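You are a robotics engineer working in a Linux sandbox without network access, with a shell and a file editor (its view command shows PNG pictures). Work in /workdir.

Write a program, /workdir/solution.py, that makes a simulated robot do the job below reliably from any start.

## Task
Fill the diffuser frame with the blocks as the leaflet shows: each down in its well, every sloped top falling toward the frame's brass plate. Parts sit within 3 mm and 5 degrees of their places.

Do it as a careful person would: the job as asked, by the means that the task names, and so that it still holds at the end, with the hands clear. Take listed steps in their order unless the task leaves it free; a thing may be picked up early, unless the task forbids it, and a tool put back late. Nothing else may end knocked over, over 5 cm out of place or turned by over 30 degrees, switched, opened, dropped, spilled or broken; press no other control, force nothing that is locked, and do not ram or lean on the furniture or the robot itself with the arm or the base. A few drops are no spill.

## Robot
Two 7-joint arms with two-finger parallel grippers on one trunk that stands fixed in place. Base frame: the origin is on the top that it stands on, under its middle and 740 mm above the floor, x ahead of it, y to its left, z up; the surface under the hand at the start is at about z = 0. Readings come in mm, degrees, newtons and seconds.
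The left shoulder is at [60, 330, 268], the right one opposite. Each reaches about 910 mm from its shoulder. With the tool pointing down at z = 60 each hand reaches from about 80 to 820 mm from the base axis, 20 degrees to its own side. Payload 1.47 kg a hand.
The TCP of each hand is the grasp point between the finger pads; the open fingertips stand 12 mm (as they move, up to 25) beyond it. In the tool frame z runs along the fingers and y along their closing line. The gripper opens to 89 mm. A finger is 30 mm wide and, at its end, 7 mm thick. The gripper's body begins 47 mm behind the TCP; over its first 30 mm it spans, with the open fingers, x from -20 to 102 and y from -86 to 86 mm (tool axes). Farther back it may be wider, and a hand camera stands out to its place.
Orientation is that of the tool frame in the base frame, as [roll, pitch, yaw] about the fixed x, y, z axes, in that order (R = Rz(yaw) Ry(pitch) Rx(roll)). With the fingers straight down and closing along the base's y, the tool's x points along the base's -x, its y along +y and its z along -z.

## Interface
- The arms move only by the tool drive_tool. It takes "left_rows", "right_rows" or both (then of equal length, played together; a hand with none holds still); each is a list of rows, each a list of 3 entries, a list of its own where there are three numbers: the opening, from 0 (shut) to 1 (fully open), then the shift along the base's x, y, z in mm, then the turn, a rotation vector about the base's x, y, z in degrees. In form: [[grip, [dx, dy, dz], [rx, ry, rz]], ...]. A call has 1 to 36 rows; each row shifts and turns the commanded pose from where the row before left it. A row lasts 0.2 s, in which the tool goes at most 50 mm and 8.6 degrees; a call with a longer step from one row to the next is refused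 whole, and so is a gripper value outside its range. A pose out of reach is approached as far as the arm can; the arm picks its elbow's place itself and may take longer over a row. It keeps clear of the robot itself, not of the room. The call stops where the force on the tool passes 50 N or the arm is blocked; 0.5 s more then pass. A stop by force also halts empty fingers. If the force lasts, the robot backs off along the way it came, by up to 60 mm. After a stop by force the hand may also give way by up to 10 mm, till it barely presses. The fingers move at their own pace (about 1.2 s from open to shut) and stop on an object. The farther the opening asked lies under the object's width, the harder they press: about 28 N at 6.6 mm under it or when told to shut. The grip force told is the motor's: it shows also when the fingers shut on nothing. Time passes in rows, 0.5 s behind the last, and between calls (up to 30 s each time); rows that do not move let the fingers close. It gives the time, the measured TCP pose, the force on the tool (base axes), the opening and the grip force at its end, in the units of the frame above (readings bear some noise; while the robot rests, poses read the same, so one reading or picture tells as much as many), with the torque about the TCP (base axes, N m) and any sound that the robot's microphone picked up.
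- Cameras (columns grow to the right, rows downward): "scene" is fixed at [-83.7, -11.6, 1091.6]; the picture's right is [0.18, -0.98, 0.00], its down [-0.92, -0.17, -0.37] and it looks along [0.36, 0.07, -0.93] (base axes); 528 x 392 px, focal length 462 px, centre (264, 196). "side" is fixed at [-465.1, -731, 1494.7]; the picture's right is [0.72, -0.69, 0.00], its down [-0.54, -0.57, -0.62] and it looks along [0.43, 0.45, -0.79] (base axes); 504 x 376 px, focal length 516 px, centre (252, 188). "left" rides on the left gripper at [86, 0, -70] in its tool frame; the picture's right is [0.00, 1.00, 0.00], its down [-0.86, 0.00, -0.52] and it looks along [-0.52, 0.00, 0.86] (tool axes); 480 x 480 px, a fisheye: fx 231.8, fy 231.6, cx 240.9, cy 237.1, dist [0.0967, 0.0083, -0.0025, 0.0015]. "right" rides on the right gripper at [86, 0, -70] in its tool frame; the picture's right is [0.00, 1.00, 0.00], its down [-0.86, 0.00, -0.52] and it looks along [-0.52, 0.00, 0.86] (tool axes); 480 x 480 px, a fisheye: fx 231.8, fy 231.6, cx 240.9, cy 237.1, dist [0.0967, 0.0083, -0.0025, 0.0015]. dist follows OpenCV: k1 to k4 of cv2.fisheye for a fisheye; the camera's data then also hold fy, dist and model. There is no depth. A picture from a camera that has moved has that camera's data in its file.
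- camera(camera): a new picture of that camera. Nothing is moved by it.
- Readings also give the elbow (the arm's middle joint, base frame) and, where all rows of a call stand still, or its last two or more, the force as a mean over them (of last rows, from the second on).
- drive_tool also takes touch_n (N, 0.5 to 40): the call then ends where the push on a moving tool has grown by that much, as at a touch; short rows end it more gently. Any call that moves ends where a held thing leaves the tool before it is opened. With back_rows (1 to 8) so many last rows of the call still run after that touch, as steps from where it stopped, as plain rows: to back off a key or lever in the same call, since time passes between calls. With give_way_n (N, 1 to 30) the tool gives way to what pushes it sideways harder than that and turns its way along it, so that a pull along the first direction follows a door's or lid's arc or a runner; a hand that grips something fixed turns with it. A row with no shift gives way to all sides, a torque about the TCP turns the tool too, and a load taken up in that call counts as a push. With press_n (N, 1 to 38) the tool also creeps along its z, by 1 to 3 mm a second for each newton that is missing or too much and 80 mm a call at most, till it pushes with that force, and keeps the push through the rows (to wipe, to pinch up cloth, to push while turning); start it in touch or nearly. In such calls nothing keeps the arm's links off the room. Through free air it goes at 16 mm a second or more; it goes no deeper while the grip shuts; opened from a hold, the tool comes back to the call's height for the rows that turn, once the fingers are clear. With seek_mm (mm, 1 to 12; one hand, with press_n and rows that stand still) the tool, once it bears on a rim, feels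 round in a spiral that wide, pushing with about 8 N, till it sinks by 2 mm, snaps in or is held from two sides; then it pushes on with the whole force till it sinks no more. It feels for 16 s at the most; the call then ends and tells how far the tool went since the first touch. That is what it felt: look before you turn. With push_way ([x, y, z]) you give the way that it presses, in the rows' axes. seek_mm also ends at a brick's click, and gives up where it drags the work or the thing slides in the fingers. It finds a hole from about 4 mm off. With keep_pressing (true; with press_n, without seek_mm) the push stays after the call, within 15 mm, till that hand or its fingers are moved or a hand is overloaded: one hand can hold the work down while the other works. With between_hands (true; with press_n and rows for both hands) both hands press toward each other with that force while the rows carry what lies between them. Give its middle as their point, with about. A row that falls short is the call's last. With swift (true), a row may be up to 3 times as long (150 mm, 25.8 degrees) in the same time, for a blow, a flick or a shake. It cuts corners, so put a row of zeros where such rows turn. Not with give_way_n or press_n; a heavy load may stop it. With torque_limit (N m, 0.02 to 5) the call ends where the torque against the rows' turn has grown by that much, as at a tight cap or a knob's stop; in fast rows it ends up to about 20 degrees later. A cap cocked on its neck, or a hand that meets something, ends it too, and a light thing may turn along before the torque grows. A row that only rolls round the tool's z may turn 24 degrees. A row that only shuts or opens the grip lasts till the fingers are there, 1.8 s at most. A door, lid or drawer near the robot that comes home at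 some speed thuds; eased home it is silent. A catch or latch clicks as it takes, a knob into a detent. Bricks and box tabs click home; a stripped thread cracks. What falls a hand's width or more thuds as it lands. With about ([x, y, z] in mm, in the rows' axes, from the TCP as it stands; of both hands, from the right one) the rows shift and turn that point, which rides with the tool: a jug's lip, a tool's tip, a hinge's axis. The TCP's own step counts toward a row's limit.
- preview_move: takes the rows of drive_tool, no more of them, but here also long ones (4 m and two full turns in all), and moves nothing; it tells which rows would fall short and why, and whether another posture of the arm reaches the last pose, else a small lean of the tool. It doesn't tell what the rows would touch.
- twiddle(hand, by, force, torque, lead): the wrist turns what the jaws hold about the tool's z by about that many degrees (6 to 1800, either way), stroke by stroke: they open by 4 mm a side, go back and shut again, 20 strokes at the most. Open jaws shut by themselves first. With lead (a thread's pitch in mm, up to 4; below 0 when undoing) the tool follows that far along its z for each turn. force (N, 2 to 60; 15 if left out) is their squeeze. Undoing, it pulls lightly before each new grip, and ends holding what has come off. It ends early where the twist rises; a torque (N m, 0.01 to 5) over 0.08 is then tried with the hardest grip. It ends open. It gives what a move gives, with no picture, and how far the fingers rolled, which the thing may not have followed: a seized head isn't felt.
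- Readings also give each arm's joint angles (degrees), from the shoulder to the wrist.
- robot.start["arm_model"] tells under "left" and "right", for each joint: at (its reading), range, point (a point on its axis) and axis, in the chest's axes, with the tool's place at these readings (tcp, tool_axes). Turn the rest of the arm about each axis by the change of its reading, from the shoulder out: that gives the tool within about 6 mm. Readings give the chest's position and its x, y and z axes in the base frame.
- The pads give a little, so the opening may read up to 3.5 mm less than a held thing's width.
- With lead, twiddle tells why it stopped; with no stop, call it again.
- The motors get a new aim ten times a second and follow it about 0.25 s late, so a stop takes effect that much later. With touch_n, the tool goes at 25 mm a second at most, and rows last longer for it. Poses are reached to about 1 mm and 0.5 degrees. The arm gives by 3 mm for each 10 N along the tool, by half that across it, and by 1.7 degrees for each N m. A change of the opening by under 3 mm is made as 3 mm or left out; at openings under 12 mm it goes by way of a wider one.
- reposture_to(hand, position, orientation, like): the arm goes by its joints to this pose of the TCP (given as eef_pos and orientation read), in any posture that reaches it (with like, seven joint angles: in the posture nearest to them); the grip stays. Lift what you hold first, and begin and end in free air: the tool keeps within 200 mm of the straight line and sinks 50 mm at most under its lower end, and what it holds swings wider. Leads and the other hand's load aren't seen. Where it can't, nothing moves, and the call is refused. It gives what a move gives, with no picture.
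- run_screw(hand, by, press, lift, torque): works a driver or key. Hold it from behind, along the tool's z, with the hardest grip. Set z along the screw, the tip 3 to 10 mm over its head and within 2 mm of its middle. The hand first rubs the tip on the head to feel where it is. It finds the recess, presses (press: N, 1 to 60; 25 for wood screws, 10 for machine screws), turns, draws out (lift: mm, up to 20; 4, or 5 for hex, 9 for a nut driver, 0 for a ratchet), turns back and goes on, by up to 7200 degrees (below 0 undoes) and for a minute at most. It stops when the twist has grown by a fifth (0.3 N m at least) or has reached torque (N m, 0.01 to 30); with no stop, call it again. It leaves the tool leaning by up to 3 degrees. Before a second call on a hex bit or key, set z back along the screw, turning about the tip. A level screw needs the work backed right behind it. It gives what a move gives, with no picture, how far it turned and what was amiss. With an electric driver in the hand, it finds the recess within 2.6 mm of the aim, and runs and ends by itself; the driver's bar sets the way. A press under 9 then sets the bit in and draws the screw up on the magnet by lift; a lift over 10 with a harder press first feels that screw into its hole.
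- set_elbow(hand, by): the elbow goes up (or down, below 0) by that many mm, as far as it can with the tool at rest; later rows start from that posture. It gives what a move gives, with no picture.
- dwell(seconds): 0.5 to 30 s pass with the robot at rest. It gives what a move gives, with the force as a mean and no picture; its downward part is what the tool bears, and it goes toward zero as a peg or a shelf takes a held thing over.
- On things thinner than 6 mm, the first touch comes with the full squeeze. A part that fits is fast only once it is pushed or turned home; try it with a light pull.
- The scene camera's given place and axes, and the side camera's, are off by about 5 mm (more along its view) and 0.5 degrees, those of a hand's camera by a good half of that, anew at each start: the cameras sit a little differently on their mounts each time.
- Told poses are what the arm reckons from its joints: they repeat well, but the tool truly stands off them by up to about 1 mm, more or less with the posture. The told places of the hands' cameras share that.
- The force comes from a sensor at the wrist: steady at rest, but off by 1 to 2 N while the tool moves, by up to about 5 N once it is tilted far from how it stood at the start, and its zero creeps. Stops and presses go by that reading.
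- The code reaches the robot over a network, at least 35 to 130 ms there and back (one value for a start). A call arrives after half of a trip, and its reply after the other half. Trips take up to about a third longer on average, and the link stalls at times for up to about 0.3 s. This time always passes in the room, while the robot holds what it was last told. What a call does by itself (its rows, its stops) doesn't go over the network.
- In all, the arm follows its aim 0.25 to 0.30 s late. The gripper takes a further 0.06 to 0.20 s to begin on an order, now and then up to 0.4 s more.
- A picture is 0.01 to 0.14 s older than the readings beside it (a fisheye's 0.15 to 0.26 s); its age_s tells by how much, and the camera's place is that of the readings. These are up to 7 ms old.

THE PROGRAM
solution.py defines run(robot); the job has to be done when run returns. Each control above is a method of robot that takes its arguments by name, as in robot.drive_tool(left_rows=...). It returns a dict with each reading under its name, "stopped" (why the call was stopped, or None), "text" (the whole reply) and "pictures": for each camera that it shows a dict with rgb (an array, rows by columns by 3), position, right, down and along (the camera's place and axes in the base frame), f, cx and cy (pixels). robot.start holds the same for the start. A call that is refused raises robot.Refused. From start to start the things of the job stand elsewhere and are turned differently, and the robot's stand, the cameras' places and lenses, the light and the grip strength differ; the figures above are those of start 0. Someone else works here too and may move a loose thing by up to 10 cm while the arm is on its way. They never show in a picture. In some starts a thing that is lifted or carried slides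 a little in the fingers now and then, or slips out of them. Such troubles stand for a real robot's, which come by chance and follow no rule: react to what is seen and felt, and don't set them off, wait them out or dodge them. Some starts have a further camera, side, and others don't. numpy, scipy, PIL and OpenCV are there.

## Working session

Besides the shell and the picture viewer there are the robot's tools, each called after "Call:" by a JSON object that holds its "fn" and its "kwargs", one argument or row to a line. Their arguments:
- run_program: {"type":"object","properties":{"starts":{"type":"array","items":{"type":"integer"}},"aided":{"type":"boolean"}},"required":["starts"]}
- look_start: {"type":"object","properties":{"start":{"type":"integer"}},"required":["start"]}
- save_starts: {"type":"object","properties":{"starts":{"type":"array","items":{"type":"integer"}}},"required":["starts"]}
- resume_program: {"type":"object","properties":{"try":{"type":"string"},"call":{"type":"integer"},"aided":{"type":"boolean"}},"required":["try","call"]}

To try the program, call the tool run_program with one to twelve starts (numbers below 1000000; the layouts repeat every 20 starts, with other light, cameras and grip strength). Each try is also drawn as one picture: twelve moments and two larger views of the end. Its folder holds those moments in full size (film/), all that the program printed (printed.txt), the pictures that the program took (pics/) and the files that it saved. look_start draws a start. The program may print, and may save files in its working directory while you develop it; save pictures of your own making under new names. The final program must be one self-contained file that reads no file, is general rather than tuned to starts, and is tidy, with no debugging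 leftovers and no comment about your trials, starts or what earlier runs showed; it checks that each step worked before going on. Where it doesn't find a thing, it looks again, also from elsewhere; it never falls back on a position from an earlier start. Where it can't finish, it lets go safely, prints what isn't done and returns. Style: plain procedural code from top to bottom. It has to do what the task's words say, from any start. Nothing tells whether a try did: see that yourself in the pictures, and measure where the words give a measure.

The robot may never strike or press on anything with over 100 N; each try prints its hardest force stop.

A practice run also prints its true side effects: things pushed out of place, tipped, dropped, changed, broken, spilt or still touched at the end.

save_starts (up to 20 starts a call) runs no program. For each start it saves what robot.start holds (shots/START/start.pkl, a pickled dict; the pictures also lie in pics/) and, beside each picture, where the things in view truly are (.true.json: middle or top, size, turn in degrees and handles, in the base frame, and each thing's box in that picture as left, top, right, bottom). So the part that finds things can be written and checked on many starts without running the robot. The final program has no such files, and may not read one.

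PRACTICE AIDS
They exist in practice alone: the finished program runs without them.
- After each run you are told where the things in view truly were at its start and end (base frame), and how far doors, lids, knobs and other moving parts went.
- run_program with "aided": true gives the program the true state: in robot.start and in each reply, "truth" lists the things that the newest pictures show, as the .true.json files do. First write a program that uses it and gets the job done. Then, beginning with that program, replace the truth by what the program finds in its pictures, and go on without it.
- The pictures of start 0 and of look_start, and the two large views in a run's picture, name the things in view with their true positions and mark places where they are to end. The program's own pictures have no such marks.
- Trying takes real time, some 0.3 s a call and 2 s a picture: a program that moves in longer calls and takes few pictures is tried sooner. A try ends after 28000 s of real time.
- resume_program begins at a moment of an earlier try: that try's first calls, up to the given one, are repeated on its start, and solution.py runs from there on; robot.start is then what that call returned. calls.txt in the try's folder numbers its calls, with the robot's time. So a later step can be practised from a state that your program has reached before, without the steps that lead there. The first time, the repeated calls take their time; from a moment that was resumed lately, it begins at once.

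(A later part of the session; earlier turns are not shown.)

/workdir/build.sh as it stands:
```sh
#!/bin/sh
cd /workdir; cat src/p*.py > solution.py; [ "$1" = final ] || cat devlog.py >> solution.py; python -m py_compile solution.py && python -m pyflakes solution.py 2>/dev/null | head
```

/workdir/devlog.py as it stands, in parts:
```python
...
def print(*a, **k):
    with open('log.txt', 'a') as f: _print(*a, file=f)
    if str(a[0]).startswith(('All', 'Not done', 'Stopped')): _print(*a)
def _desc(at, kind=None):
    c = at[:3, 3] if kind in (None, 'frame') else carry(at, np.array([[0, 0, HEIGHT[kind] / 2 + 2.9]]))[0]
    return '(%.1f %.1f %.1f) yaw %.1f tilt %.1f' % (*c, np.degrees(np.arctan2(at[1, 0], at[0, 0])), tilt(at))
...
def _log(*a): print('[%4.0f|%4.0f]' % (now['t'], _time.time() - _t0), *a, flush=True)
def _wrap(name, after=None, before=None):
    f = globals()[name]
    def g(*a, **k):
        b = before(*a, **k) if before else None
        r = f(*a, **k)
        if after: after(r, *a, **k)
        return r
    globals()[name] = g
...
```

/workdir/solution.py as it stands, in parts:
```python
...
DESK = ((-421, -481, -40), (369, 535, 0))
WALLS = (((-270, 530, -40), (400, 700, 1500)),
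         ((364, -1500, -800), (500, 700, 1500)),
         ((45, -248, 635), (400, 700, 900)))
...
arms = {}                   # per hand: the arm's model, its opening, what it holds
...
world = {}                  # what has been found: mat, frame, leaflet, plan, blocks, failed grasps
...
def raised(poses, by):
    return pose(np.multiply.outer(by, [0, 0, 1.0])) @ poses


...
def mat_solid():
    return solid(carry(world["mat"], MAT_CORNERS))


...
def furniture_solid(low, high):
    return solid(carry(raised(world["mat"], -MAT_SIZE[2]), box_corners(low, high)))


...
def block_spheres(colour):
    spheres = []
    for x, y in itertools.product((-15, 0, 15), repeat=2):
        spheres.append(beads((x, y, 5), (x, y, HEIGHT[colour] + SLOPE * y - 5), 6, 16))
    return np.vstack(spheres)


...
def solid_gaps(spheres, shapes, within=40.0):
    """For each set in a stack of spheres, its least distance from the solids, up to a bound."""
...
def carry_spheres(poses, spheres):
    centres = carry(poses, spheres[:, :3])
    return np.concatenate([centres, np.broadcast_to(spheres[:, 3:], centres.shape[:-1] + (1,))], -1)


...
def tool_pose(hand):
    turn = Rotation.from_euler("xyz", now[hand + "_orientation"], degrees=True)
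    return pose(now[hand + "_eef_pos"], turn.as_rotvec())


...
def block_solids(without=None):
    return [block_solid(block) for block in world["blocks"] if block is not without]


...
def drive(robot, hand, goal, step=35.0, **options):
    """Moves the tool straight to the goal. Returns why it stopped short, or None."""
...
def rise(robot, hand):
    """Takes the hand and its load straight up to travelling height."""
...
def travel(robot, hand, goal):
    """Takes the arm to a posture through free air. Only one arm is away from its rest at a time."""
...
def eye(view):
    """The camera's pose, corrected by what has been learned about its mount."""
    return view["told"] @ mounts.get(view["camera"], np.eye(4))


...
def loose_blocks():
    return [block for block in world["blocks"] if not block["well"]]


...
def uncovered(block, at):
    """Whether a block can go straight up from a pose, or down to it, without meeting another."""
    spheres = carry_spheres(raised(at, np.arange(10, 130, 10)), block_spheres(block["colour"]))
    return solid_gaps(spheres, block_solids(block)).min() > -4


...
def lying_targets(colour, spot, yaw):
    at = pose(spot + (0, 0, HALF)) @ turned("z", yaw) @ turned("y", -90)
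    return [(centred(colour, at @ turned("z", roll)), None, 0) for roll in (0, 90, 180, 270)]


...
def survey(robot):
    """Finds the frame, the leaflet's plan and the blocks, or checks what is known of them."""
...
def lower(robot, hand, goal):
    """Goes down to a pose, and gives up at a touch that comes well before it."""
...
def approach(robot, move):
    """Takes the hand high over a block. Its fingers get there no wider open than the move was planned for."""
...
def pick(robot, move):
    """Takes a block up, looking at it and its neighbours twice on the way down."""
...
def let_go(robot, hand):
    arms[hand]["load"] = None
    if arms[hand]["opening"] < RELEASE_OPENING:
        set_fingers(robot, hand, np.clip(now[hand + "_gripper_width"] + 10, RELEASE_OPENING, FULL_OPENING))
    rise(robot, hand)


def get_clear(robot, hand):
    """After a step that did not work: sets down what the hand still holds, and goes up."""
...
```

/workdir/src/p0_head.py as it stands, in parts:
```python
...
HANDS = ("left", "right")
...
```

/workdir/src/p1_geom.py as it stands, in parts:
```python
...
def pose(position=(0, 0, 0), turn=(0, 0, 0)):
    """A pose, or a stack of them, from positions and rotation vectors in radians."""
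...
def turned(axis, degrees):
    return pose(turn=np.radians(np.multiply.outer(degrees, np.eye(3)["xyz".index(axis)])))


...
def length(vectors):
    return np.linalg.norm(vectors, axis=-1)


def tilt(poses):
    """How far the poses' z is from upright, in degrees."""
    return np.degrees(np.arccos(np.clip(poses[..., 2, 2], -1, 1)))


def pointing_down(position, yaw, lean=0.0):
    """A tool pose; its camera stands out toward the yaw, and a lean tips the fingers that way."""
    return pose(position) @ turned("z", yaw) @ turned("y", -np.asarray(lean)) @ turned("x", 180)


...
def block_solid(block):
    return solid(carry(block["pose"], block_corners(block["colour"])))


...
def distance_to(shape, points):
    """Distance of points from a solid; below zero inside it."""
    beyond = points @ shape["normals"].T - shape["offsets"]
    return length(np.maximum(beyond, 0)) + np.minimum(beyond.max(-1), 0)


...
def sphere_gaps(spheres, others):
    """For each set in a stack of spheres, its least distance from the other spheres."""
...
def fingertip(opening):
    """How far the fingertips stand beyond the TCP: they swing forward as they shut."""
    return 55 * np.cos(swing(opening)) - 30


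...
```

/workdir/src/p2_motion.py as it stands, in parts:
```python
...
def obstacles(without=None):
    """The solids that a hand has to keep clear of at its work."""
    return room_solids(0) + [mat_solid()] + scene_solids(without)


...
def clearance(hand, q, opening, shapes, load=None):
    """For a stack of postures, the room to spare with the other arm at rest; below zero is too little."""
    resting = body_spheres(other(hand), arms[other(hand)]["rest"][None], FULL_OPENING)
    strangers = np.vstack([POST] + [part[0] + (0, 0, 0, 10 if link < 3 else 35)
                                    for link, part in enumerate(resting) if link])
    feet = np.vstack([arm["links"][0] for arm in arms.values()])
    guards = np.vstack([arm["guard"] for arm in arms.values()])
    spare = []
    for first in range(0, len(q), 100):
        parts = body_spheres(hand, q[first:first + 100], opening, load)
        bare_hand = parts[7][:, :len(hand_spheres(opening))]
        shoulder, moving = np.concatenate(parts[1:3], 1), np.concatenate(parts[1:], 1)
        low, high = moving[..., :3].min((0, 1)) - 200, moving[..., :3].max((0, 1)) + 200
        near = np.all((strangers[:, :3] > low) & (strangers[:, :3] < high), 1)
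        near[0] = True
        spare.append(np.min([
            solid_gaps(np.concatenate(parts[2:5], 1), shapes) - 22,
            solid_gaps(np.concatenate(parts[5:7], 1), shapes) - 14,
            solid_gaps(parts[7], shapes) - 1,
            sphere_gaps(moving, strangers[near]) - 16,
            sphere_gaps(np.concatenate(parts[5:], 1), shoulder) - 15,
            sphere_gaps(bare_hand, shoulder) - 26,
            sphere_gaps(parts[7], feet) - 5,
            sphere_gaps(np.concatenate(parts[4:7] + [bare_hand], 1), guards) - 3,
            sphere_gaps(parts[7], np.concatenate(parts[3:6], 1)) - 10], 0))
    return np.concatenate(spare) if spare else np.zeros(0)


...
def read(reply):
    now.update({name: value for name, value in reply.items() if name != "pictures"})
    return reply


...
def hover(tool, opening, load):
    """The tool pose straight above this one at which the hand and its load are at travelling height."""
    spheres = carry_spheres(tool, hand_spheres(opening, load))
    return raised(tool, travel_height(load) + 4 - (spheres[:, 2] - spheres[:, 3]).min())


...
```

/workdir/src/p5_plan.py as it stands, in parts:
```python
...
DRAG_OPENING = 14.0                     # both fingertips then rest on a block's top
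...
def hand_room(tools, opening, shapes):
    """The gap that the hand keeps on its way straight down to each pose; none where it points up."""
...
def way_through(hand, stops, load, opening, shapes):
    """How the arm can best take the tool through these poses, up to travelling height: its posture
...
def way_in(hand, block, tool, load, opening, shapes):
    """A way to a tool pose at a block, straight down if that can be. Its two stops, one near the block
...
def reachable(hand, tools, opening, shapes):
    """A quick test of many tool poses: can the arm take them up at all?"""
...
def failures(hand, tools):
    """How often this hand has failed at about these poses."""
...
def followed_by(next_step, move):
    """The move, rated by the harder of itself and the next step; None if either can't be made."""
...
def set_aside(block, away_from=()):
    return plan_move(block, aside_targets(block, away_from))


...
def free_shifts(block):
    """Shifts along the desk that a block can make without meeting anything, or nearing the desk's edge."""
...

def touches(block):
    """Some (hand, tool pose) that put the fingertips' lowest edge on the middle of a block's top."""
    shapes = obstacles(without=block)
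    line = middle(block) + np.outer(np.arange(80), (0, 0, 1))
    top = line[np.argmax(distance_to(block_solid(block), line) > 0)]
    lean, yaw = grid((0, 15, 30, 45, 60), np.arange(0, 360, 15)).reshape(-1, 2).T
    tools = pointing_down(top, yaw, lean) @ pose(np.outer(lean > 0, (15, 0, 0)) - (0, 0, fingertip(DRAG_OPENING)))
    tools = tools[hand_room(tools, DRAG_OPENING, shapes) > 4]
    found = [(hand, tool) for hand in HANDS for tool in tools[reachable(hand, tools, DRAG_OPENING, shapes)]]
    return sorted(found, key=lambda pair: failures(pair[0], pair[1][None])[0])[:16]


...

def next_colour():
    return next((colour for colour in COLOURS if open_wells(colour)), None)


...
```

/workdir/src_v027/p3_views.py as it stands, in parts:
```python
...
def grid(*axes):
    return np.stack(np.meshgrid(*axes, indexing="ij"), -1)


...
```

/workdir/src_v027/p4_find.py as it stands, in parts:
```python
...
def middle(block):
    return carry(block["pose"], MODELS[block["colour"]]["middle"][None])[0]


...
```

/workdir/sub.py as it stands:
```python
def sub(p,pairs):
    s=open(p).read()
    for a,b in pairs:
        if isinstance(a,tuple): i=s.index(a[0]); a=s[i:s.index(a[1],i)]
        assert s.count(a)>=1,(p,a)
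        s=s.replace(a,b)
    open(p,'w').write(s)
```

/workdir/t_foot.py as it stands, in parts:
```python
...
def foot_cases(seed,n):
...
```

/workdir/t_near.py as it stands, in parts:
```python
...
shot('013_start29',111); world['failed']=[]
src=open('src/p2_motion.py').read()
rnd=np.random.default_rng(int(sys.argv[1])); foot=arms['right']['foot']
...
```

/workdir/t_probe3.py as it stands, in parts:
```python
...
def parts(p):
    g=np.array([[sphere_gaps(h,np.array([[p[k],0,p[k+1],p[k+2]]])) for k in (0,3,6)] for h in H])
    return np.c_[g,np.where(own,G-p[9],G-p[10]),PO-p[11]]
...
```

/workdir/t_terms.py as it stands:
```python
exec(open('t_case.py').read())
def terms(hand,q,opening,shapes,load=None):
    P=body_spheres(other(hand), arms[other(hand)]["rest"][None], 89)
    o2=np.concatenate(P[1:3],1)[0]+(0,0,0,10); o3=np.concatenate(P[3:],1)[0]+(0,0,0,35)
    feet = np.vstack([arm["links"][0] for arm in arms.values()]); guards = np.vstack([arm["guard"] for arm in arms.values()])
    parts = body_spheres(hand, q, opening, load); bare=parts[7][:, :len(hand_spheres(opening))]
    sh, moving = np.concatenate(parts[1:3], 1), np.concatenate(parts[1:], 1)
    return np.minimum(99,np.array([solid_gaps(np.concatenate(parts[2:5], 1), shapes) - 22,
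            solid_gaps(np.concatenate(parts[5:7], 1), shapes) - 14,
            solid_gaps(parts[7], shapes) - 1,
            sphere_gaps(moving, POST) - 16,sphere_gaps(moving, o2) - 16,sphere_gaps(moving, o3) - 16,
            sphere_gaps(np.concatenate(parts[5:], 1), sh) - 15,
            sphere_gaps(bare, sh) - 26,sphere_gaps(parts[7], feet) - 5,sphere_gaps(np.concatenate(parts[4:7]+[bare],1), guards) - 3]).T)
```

```bash
cd /workdir && python - <<'E'
from sub import sub
sub('src/p2_motion.py',[('''            sphere_gaps(np.concatenate(parts[4:7] + [bare_hand], 1), guards) - 3,''','''            sphere_gaps(np.concatenate(parts[4:7] + [bare_hand], 1), guards),''')])
s=open('src/p5_plan.py').read()
a=s.index('def touches'); b=s.index('def next_colour')
s=s[:a]+'''def touches(block, offset):
    """Some (hand, tool pose) that put the fingertips' lowest edge on a block's top, so far from its middle."""
    shapes = obstacles(without=block)
    line = middle(block) + offset + np.outer(np.arange(80), (0, 0, 1))
    top = line[np.argmax(distance_to(block_solid(block), line) > 0)]
    lean, yaw = grid((0, 15, 30, 45, 60), np.arange(0, 360, 15)).reshape(-1, 2).T
    tools = pointing_down(top, yaw, lean) @ pose(np.outer(lean > 0, (15, 0, 0)) - (0, 0, fingertip(DRAG_OPENING)))
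    tools = tools[hand_room(tools, DRAG_OPENING, shapes) > 4]
    found = [(hand, tool) for hand in HANDS for tool in tools[reachable(hand, tools, DRAG_OPENING, shapes)]]
    return sorted(found, key=lambda pair: failures(pair[0], pair[1][None])[0])[:24]


def plan_drag(block):
    """A way to draw a block, with the fingertips on its top, to where it can be taken; or None.
    If they can, they press behind its middle, so that it slides rather than rolls over."""
    def helps(shift):
        return followed_by(set_aside, {"block": block, "target": pose(shift) @ block["pose"], "cost": 0})

    shapes = obstacles(without=block)
    for behind, shift in itertools.product((9, 2, -11), itertools.islice(filter(helps, free_shifts(block)), 14)):
        for hand, start in touches(block, -behind * shift / length(shift)):
            end = pose(shift) @ start
            along = way_through(hand, [start, end, hover(end, DRAG_OPENING, None)], None, DRAG_OPENING, shapes)
            way = along and way_in(hand, block, start, None, DRAG_OPENING, shapes)
            if way:
                return dict(way, block=block, hand=hand, opening=DRAG_OPENING, tool=start, shift=shift)
    return None


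'''+s[b:]
open('src/p5_plan.py','w').write(s)
E
export OMP_NUM_THREADS=1 OPENBLAS_NUM_THREADS=1; cat > t_dbg.py <<'E'
exec(open('t_terms.py').read()); exec(open('t_foot.py').read().split("if __name__")[0].split('\n',1)[1])
want=[(1,[12,48,49,54]),(2,[2,10])],[(2,[13,21,43,44,57])]
for seed,W in want[int(sys.argv[1])]:
  for i,(b,name) in enumerate(foot_cases(seed,60)):
    if i not in W: continue
    t=time.time(); m=set_aside(b); d=not m and plan_drag(b)
    print(i,name,bool(m),'shifts',len(list(free_shifts(b))),d and (d['hand'],d['shift'].round()[:2],tilt(d['tool']@turned('x',180)).round()),'%.0fs'%(time.time()-t),flush=True)
E
timeout 570 python -u t_dbg.py 0 > /tmp/f1.txt & timeout 570 python -u t_dbg.py 1 > /tmp/f2.txt; wait; cat /tmp/f1.txt /tmp/f2.txt
```

```text
12 (370, -48) left  blue   ly1 az  68 r 118 gap 32 yaw 351 roll1 ( 104, 440) False shifts 9 None 32s
48 (370, -48) left  yellow ly0 az  87 r 123 gap 40 yaw 263 roll3 (  67, 453) False shifts 6 None 43s
49 (370, -48) left  yellow ly1 az  89 r 153 gap 51 yaw 103 roll1 (  62, 483) False shifts 0 None 1s
54 (370, -48) left  yellow ly1 az  41 r 101 gap 15 yaw 298 roll0 ( 136, 396) False shifts 18 ('left', array([45.,  0.]), np.float64(45.0)) 40s
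2 (370, -48) left  red    ly1 az  27 r 167 gap 60 yaw 246 roll2 ( 209, 405) False shifts 9 None 7s
10 (370, 103) left  white  ly1 az  65 r  94 gap  2 yaw  21 roll1 (  99, 416) True shifts 26 False 3s
13 (369, 53) left  yellow ly1 az  64 r  95 gap  9 yaw 348 roll1 ( 102, 415) False shifts 29 ('left', array([45.,  0.]), np.float64(45.0)) 106s
21 (369, 53) left  white  ly1 az -28 r  92 gap  9 yaw  54 roll0 ( 141, 286) False shifts 28 ('left', array([45.,  0.]), np.float64(45.0)) 114s
43 (319, 104) left  red    ly1 az  54 r  97 gap 10 yaw 340 roll2 ( 118, 408) False shifts 17 ('left', array([ 0., 45.]), np.float64(45.0)) 77s
44 (370, -48) left  yellow ly1 az   8 r  93 gap  8 yaw 292 roll2 ( 152, 343) False shifts 19 ('right', array([32., 32.]), np.float64(60.0)) 96s
57 (370, -48) right white  ly1 az -55 r  98 gap 13 yaw 227 roll1 ( 117,-410) False shifts 25 ('right', array([42., 17.]), np.float64(45.0)) 83s
```

```bash
cd /workdir && cat > devfoot.py <<'E'

# ======== development only: put blocks beside the feet first
def _bent(m): return length((m['block']['pose'] @ np.linalg.inv(m['load']['grip']) @ (m['stops'][1] - np.eye(4)))[:2, 3]) > 1
_wrap('drag', before=lambda robot, m: _log('DRAG', m['hand'], m['block']['colour'], _desc(m['block']['pose'], m['block']['colour']), 'shift', m['shift'][:2].round(), 'lean %.0f' % tilt(m['tool'] @ turned('x', 180))))
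_wrap('pick', before=lambda robot, m: _bent(m) and _log('   BENT room %.0f' % m['room'], m['stops'][0][:3, 3].round()))
def _sample(rnd, b, side, rmax):
    while True:
        az, r, yaw = rnd.uniform(-100, 100), rnd.uniform(85, rmax), rnd.uniform(0, 360)
        foot = arms[side]['foot']; spot = foot + r * np.array([np.cos(np.radians(az)), np.sin(np.radians(az)), 0])
        at = lying_targets(b['colour'], spot, yaw)[rnd.integers(4)][0] if rnd.random() < 0.8 else pose(spot) @ turned('z', yaw)
        sp = carry_spheres(at, block_spheres(b['colour'])); low = np.array(DESK)[0, :2] + world['mat'][:2, 3]
        if (length(sp[:, :2] - foot[:2]) - 68).min() > 3 and solid_gaps(sp, [furniture_solid(*w) for w in WALLS] + [mat_solid()]) > 4 and np.all(spot[:2] > low + 70) and solid_gaps(sp, block_solids(b)) > 25: return at
def _carry_to(robot, b, at, m):
    hand, grasp = m['hand'], np.linalg.inv(m['load']['grip']); tool = b['pose'] @ grasp
    way = uncovered(b, b['pose']) and hand_room(tool[None], 60, obstacles(b))[0] > 3 and way_in(hand, b, tool, m['load'], 60., obstacles(b))
    if not way: return False
    _log('PLACING', b['colour'], hand, _desc(at, b['colour']))
    try:
        pick(robot, dict(way, block=b, hand=hand, load=m['load'], opening=60.))
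        travel(robot, hand, m['above']); tool = at @ grasp
        low, high = arms[hand]['way_up'] = list(tool @ m['stops'])
        lower(robot, hand, low); lower(robot, hand, raised(tool, 2)); let_go(robot, hand); return 1
    except Trouble as t:
        _log('   placing failed', t); get_clear(robot, hand); return 2
_fill = fill_frame
def fill_frame(robot):
    rnd = np.random.default_rng(int(abs(robot.start['left_eef_pos'][1]) * 10))
    for side in HANDS:
        t0 = _time.time(); wedge = _WEDGE
        while _time.time() - t0 < 400:
            B = [b for b in loose_blocks() if tilt(b['pose']) < 1 and (middle(b)[1] > world['mat'][1, 3]) == (side == 'left') and length(middle(b) - arms[side]['foot']) > 190 and b['colour'] != 'blue']
            b = B[rnd.integers(len(B))]; here = b['pose']; at = b['pose'] = _sample(rnd, b, side, 112 if wedge else 140)
            m = set_aside(b); d = None
            if wedge:
                d = not m and plan_drag(b); m = None
                if d: at = b['pose'] = pose(d['shift']) @ at; m = set_aside(b)
            ok = m and (wedge or _bent(m)); b['pose'] = here
            done = ok and _carry_to(robot, b, at, m)
            if not done: continue
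            if wedge and done == 1:
                b['pose'] = at; hand = d['hand']; start = pose(d['shift']) @ d['tool']
                way = way_in(hand, b, start, None, DRAG_OPENING, obstacles())
                way = way or way_in(hand, b, start, None, DRAG_OPENING, obstacles(b))
                approach(robot, dict(way, hand=hand, opening=DRAG_OPENING))
                try:
                    lower(robot, hand, raised(start, 6)); drive(robot, hand, raised(start, -8), step=2, touch_n=4)
                    drive(robot, hand, pose(-d['shift']) @ tool_pose(hand), step=5, press_n=8, push_way=[0, 0, -1])
                except Trouble as t: _log('   wedging failed', t)
                arms[hand]['way_up'] = list(d['tool'] @ d['stops']); rise(robot, hand)
            survey(robot); break
    world['failed'] = []
    _log('PLACED'); _fill(robot)
E
./build.sh && cat devfoot.py >> solution.py && echo "_WEDGE = False" >> solution.py && python -m py_compile solution.py; cat lg2.sh
```

```text
#!/bin/sh
# one line per trouble
for d in runs/$1_*; do echo "== ${d#runs/} tours before first survey: $(awk '/survey done/{exit} / tour /{n++} END{print n}' $d/log.txt) $(tail -2 $d/log.txt | head -1 | cut -c1-40)"
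grep -E "GET CLEAR|DRAG|REFUSED|REPOSTURE stopped.*force|Looking again: no |missing \[.*[1-9].*\] seated|moved -1" $d/log.txt | sed -E 's/stopped( in row [0-9]+)? \((left|right) hand\): the //; s/; the commanded.*//; s/; the comm.*//; s/frame \(.*missing/missing/; s/GET CLEAR (left|right) (Trouble|NoWay)..//; s/\| *[0-9]+\]/]/' | cut -c1-110; done
```

Call:
{"fn": "run_program", "kwargs": {
  "starts": [1168,2000,2002,2005],
  "aided": true
}}

```text
start 1168: the program crashed; ended at 513 s after 253 calls; force stops 0; side effects: none; picture: runs/030_start1168/film.png
truly, at the start (base frame, mm): diffuser block middle [274.0, -243.0, 31.0], turned -94.0 degrees; diffuser block middle [369.0, 232.0, 44.0], turned 89.0 degrees; diffuser block middle [369.0, -328.0, 56.0], turned 6.0 degrees; diffuser block middle [369.0, 147.0, 31.0], turned -175.0 degrees; diffuser block middle [369.0, -413.0, 44.0], turned -90.0 degrees; diffuser block middle [441.0, -230.0, 44.0], turned -131.0 degrees; diffuser block middle [234.0, -388.0, 69.0], turned -95.0 degrees; diffuser block middle [274.0, 232.0, 31.0], turned -93.0 degrees; diffuser block middle [464.0, 232.0, 69.0], turned -6.0 degrees; diffuser block middle [464.0, -328.0, 56.0], turned -177.0 degrees; diffuser block middle [222.0, 317.0, 56.0], turned 120.0 degrees; diffuser block middle [274.0, 147.0, 31.0], turned -174.0 degrees; diffuser block middle [144.0, -452.0, 61.0], turned -112.0 degrees; diffuser block middle [267.0, 424.0, 20.0], turned 176.0 degrees; diffuser block middle [369.0, -243.0, 31.0], turned -180.0 degrees; diffuser leaflet middle [624.0, -48.0, 133.0], turned -90.0 degrees
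truly, at the end (base frame, mm): diffuser block middle [274.0, -243.0, 31.0], turned -94.0 degrees; diffuser block middle [369.0, 232.0, 44.0], turned 89.0 degrees; diffuser block middle [369.0, -328.0, 56.0], turned 6.0 degrees; diffuser block middle [333.0, 42.0, 43.0], turned -90.0 degrees; diffuser block middle [369.0, -413.0, 44.0], turned -90.0 degrees; diffuser block middle [76.0, -199.0, 20.0], turned 125.0 degrees; diffuser block middle [234.0, -388.0, 69.0], turned -95.0 degrees; diffuser block middle [274.0, 232.0, 31.0], turned -93.0 degrees; diffuser block middle [464.0, 232.0, 69.0], turned -6.0 degrees; diffuser block middle [463.0, -328.0, 56.0], turned -176.0 degrees; diffuser block middle [222.0, 317.0, 56.0], turned 119.0 degrees; diffuser block middle [161.0, -34.0, 23.0], turned -174.0 degrees; diffuser block middle [144.0, -452.0, 61.0], turned -112.0 degrees; diffuser block middle [267.0, 424.0, 20.0], turned 176.0 degrees; diffuser block middle [324.0, -280.0, 31.0], turned -171.0 degrees; kit board middle [369.0, -48.0, 4.0], turned -90.0 degrees
Traceback (most recent call last):
  File "solution.py", line 2044, in run
    _run(_R())
    ~~~~^^^^^^
  File "solution.py", line 1965, in run
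    fill_frame(robot)
    ~~~~~~~~~~^^^^^^^
  File "solution.py", line 2100, in fill_frame
    _log('PLACED'); _fill(robot)
                    ~~~~~^^^^^^^
  File "solution.py", line 1933, in fill_frame
    make_move(robot, move)
    ~~~~~~~~~^^^^^^^^^^^^^
  File "solution.py", line 1993, in g
    r = f(*a, **k)
  File "solution.py", line 1901, in make_move
    pick(robot, move)
    ~~~~^^^^^^^^^^^^^
  File "solution.py", line 1993, in g
    r = f(*a, **k)
  File "solution.py", line 1755, in pick
    rise(robot, hand)
    ~~~~^^^^^^^^^^^^^
  File "solution.py", line 527, in rise
    stopped = drive(robot, hand, [stop for stop in stops if stop[2, 3] > tool[2, 3] + 8], step=20)
  File "solution.py", line 1994, in g
    if after: after(r, *a, **k)
              ~~~~~^^^^^^^^^^^^
  File "solution.py", line 2026, in _after_drive
    if r or step == 2: _log('   drive', 'off', (tool_pose(hand)[:3, 3] - goal[:3, 3]).round(1).tolist(), 'F', now[hand + '_wrist_force'], 'w', now[hand + '_gripper_width'], str(r)[:90])
                                                                         ~~~~^^^^^^^
TypeError: list indices must be integers or slices, not tuple

start 2000: the program ran to its end; ended at 1540 s after 779 calls; force stops 0; side effects: none; picture: runs/030_start2000/film.png
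truly, at the start (base frame, mm): diffuser block middle [274.0, -93.0, 31.0], turned -94.0 degrees; diffuser block middle [369.0, 382.0, 44.0], turned 89.0 degrees; diffuser block middle [369.0, -178.0, 56.0], turned 6.0 degrees; diffuser block middle [369.0, 297.0, 31.0], turned -175.0 degrees; diffuser block middle [369.0, -263.0, 44.0], turned -90.0 degrees; diffuser block middle [464.0, -93.0, 44.0], turned 2.0 degrees; diffuser block middle [245.0, -308.0, 69.0], turned 31.0 degrees; diffuser block middle [274.0, 382.0, 31.0], turned -93.0 degrees; diffuser block middle [464.0, 382.0, 69.0], turned -6.0 degrees; diffuser block middle [464.0, -178.0, 56.0], turned -177.0 degrees; diffuser block middle [369.0, 467.0, 56.0], turned -94.0 degrees; diffuser block middle [274.0, 297.0, 31.0], turned -174.0 degrees; diffuser block middle [137.0, -149.0, 20.0], turned 174.0 degrees; diffuser block middle [249.0, 577.0, 20.0], turned 6.0 degrees; diffuser block middle [369.0, -93.0, 31.0], turned -180.0 degrees; diffuser frame middle [378.0, 102.0, 22.0], turned -90.0 degrees
truly, at the end (base frame, mm): diffuser block middle [334.0, 57.0, 43.0], turned -90.0 degrees; diffuser block middle [379.0, 193.0, 56.0], turned -90.0 degrees; diffuser block middle [379.0, 12.0, 68.0], turned -90.0 degrees; diffuser block middle [334.0, 192.0, 43.0], turned -90.0 degrees; diffuser block middle [334.0, 12.0, 56.0], turned -90.0 degrees; diffuser block middle [424.0, 57.0, 56.0], turned -90.0 degrees; diffuser block middle [380.0, 57.0, 81.0], turned -90.0 degrees; diffuser block middle [424.0, 147.0, 43.0], turned -90.0 degrees; diffuser block middle [380.0, 147.0, 81.0], turned -90.0 degrees; diffuser block middle [334.0, 103.0, 68.0], turned -90.0 degrees; diffuser block middle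 [424.0, 192.0, 68.0], turned -90.0 degrees; diffuser block middle [379.0, 102.0, 43.0], turned -90.0 degrees; diffuser block middle [425.0, 102.0, 81.0], turned -90.0 degrees; diffuser block middle [334.0, 148.0, 56.0], turned -90.0 degrees; diffuser block middle [424.0, 12.0, 43.0], turned -90.0 degrees; diffuser frame middle [379.0, 102.0, 22.0], turned -90.0 degrees
All blocks are in their wells.

start 2002: the program crashed; ended at 886 s after 480 calls; force stops 0; side effects: none; picture: runs/030_start2002/film.png
truly, at the start (base frame, mm): diffuser block middle [274.0, -143.0, 31.0], turned -94.0 degrees; diffuser block middle [369.0, 332.0, 44.0], turned 89.0 degrees; diffuser block middle [369.0, -228.0, 56.0], turned 6.0 degrees; diffuser block middle [369.0, 247.0, 31.0], turned -175.0 degrees; diffuser block middle [369.0, -313.0, 44.0], turned -90.0 degrees; diffuser block middle [446.0, -124.0, 44.0], turned 146.0 degrees; diffuser block middle [110.0, -154.0, 20.0], turned -88.0 degrees; diffuser block middle [274.0, 332.0, 31.0], turned -93.0 degrees; diffuser block middle [464.0, 332.0, 69.0], turned -6.0 degrees; diffuser block middle [464.0, -228.0, 56.0], turned -177.0 degrees; diffuser block middle [369.0, 417.0, 56.0], turned -94.0 degrees; diffuser block middle [274.0, 247.0, 31.0], turned -174.0 degrees; diffuser block middle [253.0, -217.0, 69.0], turned 47.0 degrees; diffuser block middle [232.0, 423.0, 44.0], turned -109.0 degrees; diffuser block middle [369.0, -143.0, 31.0], turned -180.0 degrees; diffuser frame middle [378.0, 52.0, 22.0], turned -90.0 degrees
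truly, at the end (base frame, mm): diffuser block middle [334.0, 6.0, 43.0], turned -89.0 degrees; diffuser block middle [378.0, 143.0, 56.0], turned -90.0 degrees; diffuser block middle [369.0, -228.0, 56.0], turned 6.0 degrees; diffuser block middle [333.0, 142.0, 43.0], turned -90.0 degrees; diffuser block middle [335.0, -38.0, 56.0], turned -90.0 degrees; diffuser block middle [334.0, 97.0, 56.0], turned -90.0 degrees; diffuser block middle [110.0, -154.0, 20.0], turned -88.0 degrees; diffuser block middle [379.0, 52.0, 43.0], turned -90.0 degrees; diffuser block middle [464.0, 332.0, 69.0], turned -6.0 degrees; diffuser block middle [464.0, -228.0, 56.0], turned -177.0 degrees; diffuser block middle [197.0, 12.0, 54.0], turned 1.0 degrees; diffuser block middle [424.0, 97.0, 43.0], turned -90.0 degrees; diffuser block middle [253.0, -217.0, 69.0], turned 47.0 degrees; diffuser block middle [425.0, 8.0, 56.0], turned -90.0 degrees; diffuser block middle [425.0, -38.0, 43.0], turned -90.0 degrees; diffuser frame middle [379.0, 52.0, 22.0], turned -90.0 degrees
Traceback (most recent call last):
  File "solution.py", line 2044, in run
    _run(_R())
    ~~~~^^^^^^
  File "solution.py", line 1965, in run
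    fill_frame(robot)
    ~~~~~~~~~~^^^^^^^
  File "solution.py", line 2100, in fill_frame
    _log('PLACED'); _fill(robot)
                    ~~~~~^^^^^^^
  File "solution.py", line 1933, in fill_frame
    make_move(robot, move)
    ~~~~~~~~~^^^^^^^^^^^^^
  File "solution.py", line 1993, in g
    r = f(*a, **k)
  File "solution.py", line 1901, in make_move
    pick(robot, move)
    ~~~~^^^^^^^^^^^^^
  File "solution.py", line 1993, in g
    r = f(*a, **k)
  File "solution.py", line 1755, in pick
    rise(robot, hand)
    ~~~~^^^^^^^^^^^^^
  File "solution.py", line 527, in rise
    stopped = drive(robot, hand, [stop for stop in stops if stop[2, 3] > tool[2, 3] + 8], step=20)
  File "solution.py", line 1994, in g
    if after: after(r, *a, **k)
              ~~~~~^^^^^^^^^^^^
  File "solution.py", line 2026, in _after_drive
    if r or step == 2: _log('   drive', 'off', (tool_pose(hand)[:3, 3] - goal[:3, 3]).round(1).tolist(), 'F', now[hand + '_wrist_force'], 'w', now[hand + '_gripper_width'], str(r)[:90])
                                                                         ~~~~^^^^^^^
TypeError: list indices must be integers or slices, not tuple

start 2005: the program ran to its end; ended at 1542 s after 823 calls; force stops 0; side effects: none; picture: runs/030_start2005/film.png
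truly, at the start (base frame, mm): diffuser block middle [224.0, -93.0, 31.0], turned -94.0 degrees; diffuser block middle [319.0, 382.0, 44.0], turned 89.0 degrees; diffuser block middle [319.0, -178.0, 56.0], turned 6.0 degrees; diffuser block middle [319.0, 297.0, 31.0], turned -175.0 degrees; diffuser block middle [319.0, -263.0, 44.0], turned -90.0 degrees; diffuser block middle [414.0, -93.0, 44.0], turned 2.0 degrees; diffuser block middle [77.0, -204.0, 61.0], turned -112.0 degrees; diffuser block middle [224.0, 382.0, 31.0], turned -93.0 degrees; diffuser block middle [414.0, 382.0, 69.0], turned -6.0 degrees; diffuser block middle [414.0, -178.0, 56.0], turned -177.0 degrees; diffuser block middle [154.0, 584.0, 20.0], turned -153.0 degrees; diffuser block middle [224.0, 297.0, 31.0], turned -174.0 degrees; diffuser block middle [85.0, -155.0, 20.0], turned 147.0 degrees; diffuser block middle [124.0, 438.0, 20.0], turned -64.0 degrees; diffuser block middle [319.0, -93.0, 31.0], turned -180.0 degrees; diffuser frame middle [328.0, 102.0, 22.0], turned -90.0 degrees
truly, at the end (base frame, mm): diffuser block middle [283.0, 57.0, 43.0], turned -90.0 degrees; diffuser block middle [284.0, 147.0, 56.0], turned -90.0 degrees; diffuser block middle [330.0, 12.0, 68.0], turned -90.0 degrees; diffuser block middle [284.0, 193.0, 43.0], turned -90.0 degrees; diffuser block middle [375.0, 57.0, 56.0], turned -90.0 degrees; diffuser block middle [283.0, 12.0, 56.0], turned -89.0 degrees; diffuser block middle [329.0, 57.0, 81.0], turned -90.0 degrees; diffuser block middle [329.0, 103.0, 43.0], turned -90.0 degrees; diffuser block middle [329.0, 147.0, 81.0], turned -90.0 degrees; diffuser block middle [284.0, 102.0, 68.0], turned -90.0 degrees; diffuser block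 middle [374.0, 193.0, 68.0], turned -90.0 degrees; diffuser block middle [374.0, 148.0, 43.0], turned -90.0 degrees; diffuser block middle [374.0, 102.0, 81.0], turned -90.0 degrees; diffuser block middle [328.0, 193.0, 56.0], turned -90.0 degrees; diffuser block middle [375.0, 12.0, 43.0], turned -90.0 degrees; diffuser frame middle [328.0, 102.0, 22.0], turned -90.0 degrees
All blocks are in their wells.
```

```bash
cd /workdir && sed -i "s/(tool_pose(hand)\[:3, 3\] - goal\[:3, 3\])/(tool_pose(hand)[:3, 3] - np.reshape(goal, (-1, 4, 4))[-1, :3, 3])/" devlog.py && cat > lg3.sh <<'E'
#!/bin/sh
for d in runs/$1_*; do echo "== ${d#runs/} $(tail -2 $d/log.txt | head -1 | cut -c1-40)"
awk '/MOVE/{m=$0} /BENT/{if(m)print m; m=""} /PLAC|placing|wedging|BENT|GET CLEAR|DRAG|REFUSED|Looking again: no |missing \[.*[1-9].*\] seated|moved -1/{print}' $d/log.txt | sed -E 's/stopped( in row [0-9]+)? \((left|right) hand\): the //; s/; the comm.*//; s/frame \(.*missing/missing/; s/GET CLEAR (left|right) (Trouble|NoWay)..//; s/\| *[0-9]+\]/]/' | cut -c1-150; done
E
chmod +x lg3.sh; ./lg3.sh 030
```

```text
== 030_start1168 [ 507| 468]    confirm #68 True white No
[  63] PLACING white left (40.6 194.7 20.0) yaw -86.8 tilt 90.0
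[ 120]    placing failed no way found for the left arm
[ 120] no way found for the left arm')
[ 153]    grip #20 moved -1.0 [0.24, 0.2] (172.5 -20.2 43.9) yaw 179.9 tilt 0.2  | true [174.0, -21.0, 44.0] yaw 180.0 tilt 1 err [-1.5, 0.8, -0.1]
[ 215] PLACING yellow right (76.2 -198.3 20.0) yaw 125.5 tilt 90.0
[ 338] PLACED
[ 418] the white block or one near it is not where it was')
== 030_start2000 All blocks are in their wells.
[  58] PLACING red left (98.6 426.9 20.0) yaw 88.3 tilt 90.0
[ 181] PLACING white right (114.1 -234.1 20.0) yaw -42.9 tilt 90.0
[ 304] PLACED
[ 430] the white block or one near it is not where it was')
[ 587] MOVE white right (113.2 -230.8 20.0) yaw 35.8 tilt 90.0 lean 45>45 along depth 23 open 50 cost 0.5 -> (68.0 116.8 0.0) yaw 0.0 tilt 0.0
[ 587]    BENT room 3 [-30.  -0. -30.]
[1143] MOVE red left (101.3 426.9 20.0) yaw 89.1 tilt 90.0 lean 60>30 across depth 28 open 60 cost -1.9 -> (338.0 476.8 8.0) yaw 180.0 tilt 0.0
[1143]    BENT room 5 [ -0.  -0. -55.]
== 030_start2002 [ 877| 636]    confirm #111 True red Non
[  59] PLACING red left (125.4 418.6 20.0) yaw -35.9 tilt 90.0
[ 114]    placing failed no way found for the left arm
[ 114] no way found for the left arm')
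[ 199] PLACING yellow right (163.3 -358.7 20.0) yaw -51.8 tilt 90.0
[ 265]    placing failed the right hand did not get down: force on the tool changed by as much as was asked
[ 265] the right hand did not get down: force on the tool changed by as much as was asked
[ 347] PLACED
[ 419] the white block or one near it is not where it was')
== 030_start2005 All blocks are in their wells.
[  56] PLACING yellow left (85.4 203.3 20.0) yaw -84.9 tilt 90.0
[ 174] PLACING yellow right (121.8 -267.0 35.4) yaw -44.4 tilt 0.0
[ 223]    REFUSED reposture_to it found no way there; nothing moved {'position': [238.0, -149.0, 239.0], 'like': [-11.0, 18.0, 62.0, 113.0, -5.0, 118.
[ 240]    placing failed the right hand did not get down: force on the tool changed by as much as was asked
[ 240] the right hand did not get down: force on the tool changed by as much as was asked
[ 319] PLACED
[ 656] MOVE yellow left (87.5 201.9 20.0) yaw 161.2 tilt 90.0 lean 60>30 along depth 47 open 60 cost -3.2 -> (124.1 41.5 0.0) yaw -135.0 tilt 0.0
[ 656]    BENT room 18 [ 39.  -0. -23.]
[1017] DRAG left red (156.0 584.0 20.0) yaw -153.7 tilt 90.0 shift [-42. -17.] lean 45
Looking again: no red block could be taken where it was
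```

```bash
cd /workdir && ls && wc -l src/* && cat build.sh && cat lg3.sh lg2.sh
```

```text
__pycache__
build.sh
carve.py
colplot.py
colstats.py
dev.py
devdrop.py
devfoot.py
devlog.py
devprobe.py
devprobe2.py
devwedge.py
exp1.py
harness.py
kin0.py
lg.sh
lg2.sh
lg3.sh
lib0.py
mont.py
ov.py
pics
room.py
runs
shots
show_starts.py
solution.py
solution_v027.py
src
src_v027
start0
sub.py
survey_exp.py
t_cal.py
t_case.py
t_dbg.py
t_ff.py
t_find.py
t_foot.py
t_fuzz.py
t_gap.py
t_geom.py
t_geom2.py
t_geom3.py
t_grip.py
t_grip2.py
t_held.py
t_leaf.py
t_mat.py
t_mat2.py
t_mc.py
t_near.py
t_plan.py
t_probe.py
t_probe2.py
t_probe3.py
t_route.py
t_seat.py
t_self.py
t_slip.py
t_stat.py
t_terms.py
t_tilt.py
t_wall.py
t_zoom.py
   60 src/p0_head.py
  322 src/p1_geom.py
  211 src/p2_motion.py
  288 src/p3_views.py
  296 src/p4_find.py
  391 src/p5_plan.py
  402 src/p6_job.py
 1970 total
#!/bin/sh
cd /workdir; cat src/p*.py > solution.py; [ "$1" = final ] || cat devlog.py >> solution.py; python -m py_compile solution.py && python -m pyflakes solution.py 2>/dev/null | head
#!/bin/sh
for d in runs/$1_*; do echo "== ${d#runs/} $(tail -2 $d/log.txt | head -1 | cut -c1-40)"
awk '/MOVE/{m=$0} /BENT/{if(m)print m; m=""} /PLAC|placing|wedging|BENT|GET CLEAR|DRAG|REFUSED|Looking again: no |missing \[.*[1-9].*\] seated|moved -1/{print}' $d/log.txt | sed -E 's/stopped( in row [0-9]+)? \((left|right) hand\): the //; s/; the comm.*//; s/frame \(.*missing/missing/; s/GET CLEAR (left|right) (Trouble|NoWay)..//; s/\| *[0-9]+\]/]/' | cut -c1-150; done
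#!/bin/sh
# one line per trouble
for d in runs/$1_*; do echo "== ${d#runs/} tours before first survey: $(awk '/survey done/{exit} / tour /{n++} END{print n}' $d/log.txt) $(tail -2 $d/log.txt | head -1 | cut -c1-40)"
grep -E "GET CLEAR|DRAG|REFUSED|REPOSTURE stopped.*force|Looking again: no |missing \[.*[1-9].*\] seated|moved -1" $d/log.txt | sed -E 's/stopped( in row [0-9]+)? \((left|right) hand\): the //; s/; the commanded.*//; s/; the comm.*//; s/frame \(.*missing/missing/; s/GET CLEAR (left|right) (Trouble|NoWay)..//; s/\| *[0-9]+\]/]/' | cut -c1-110; done
```

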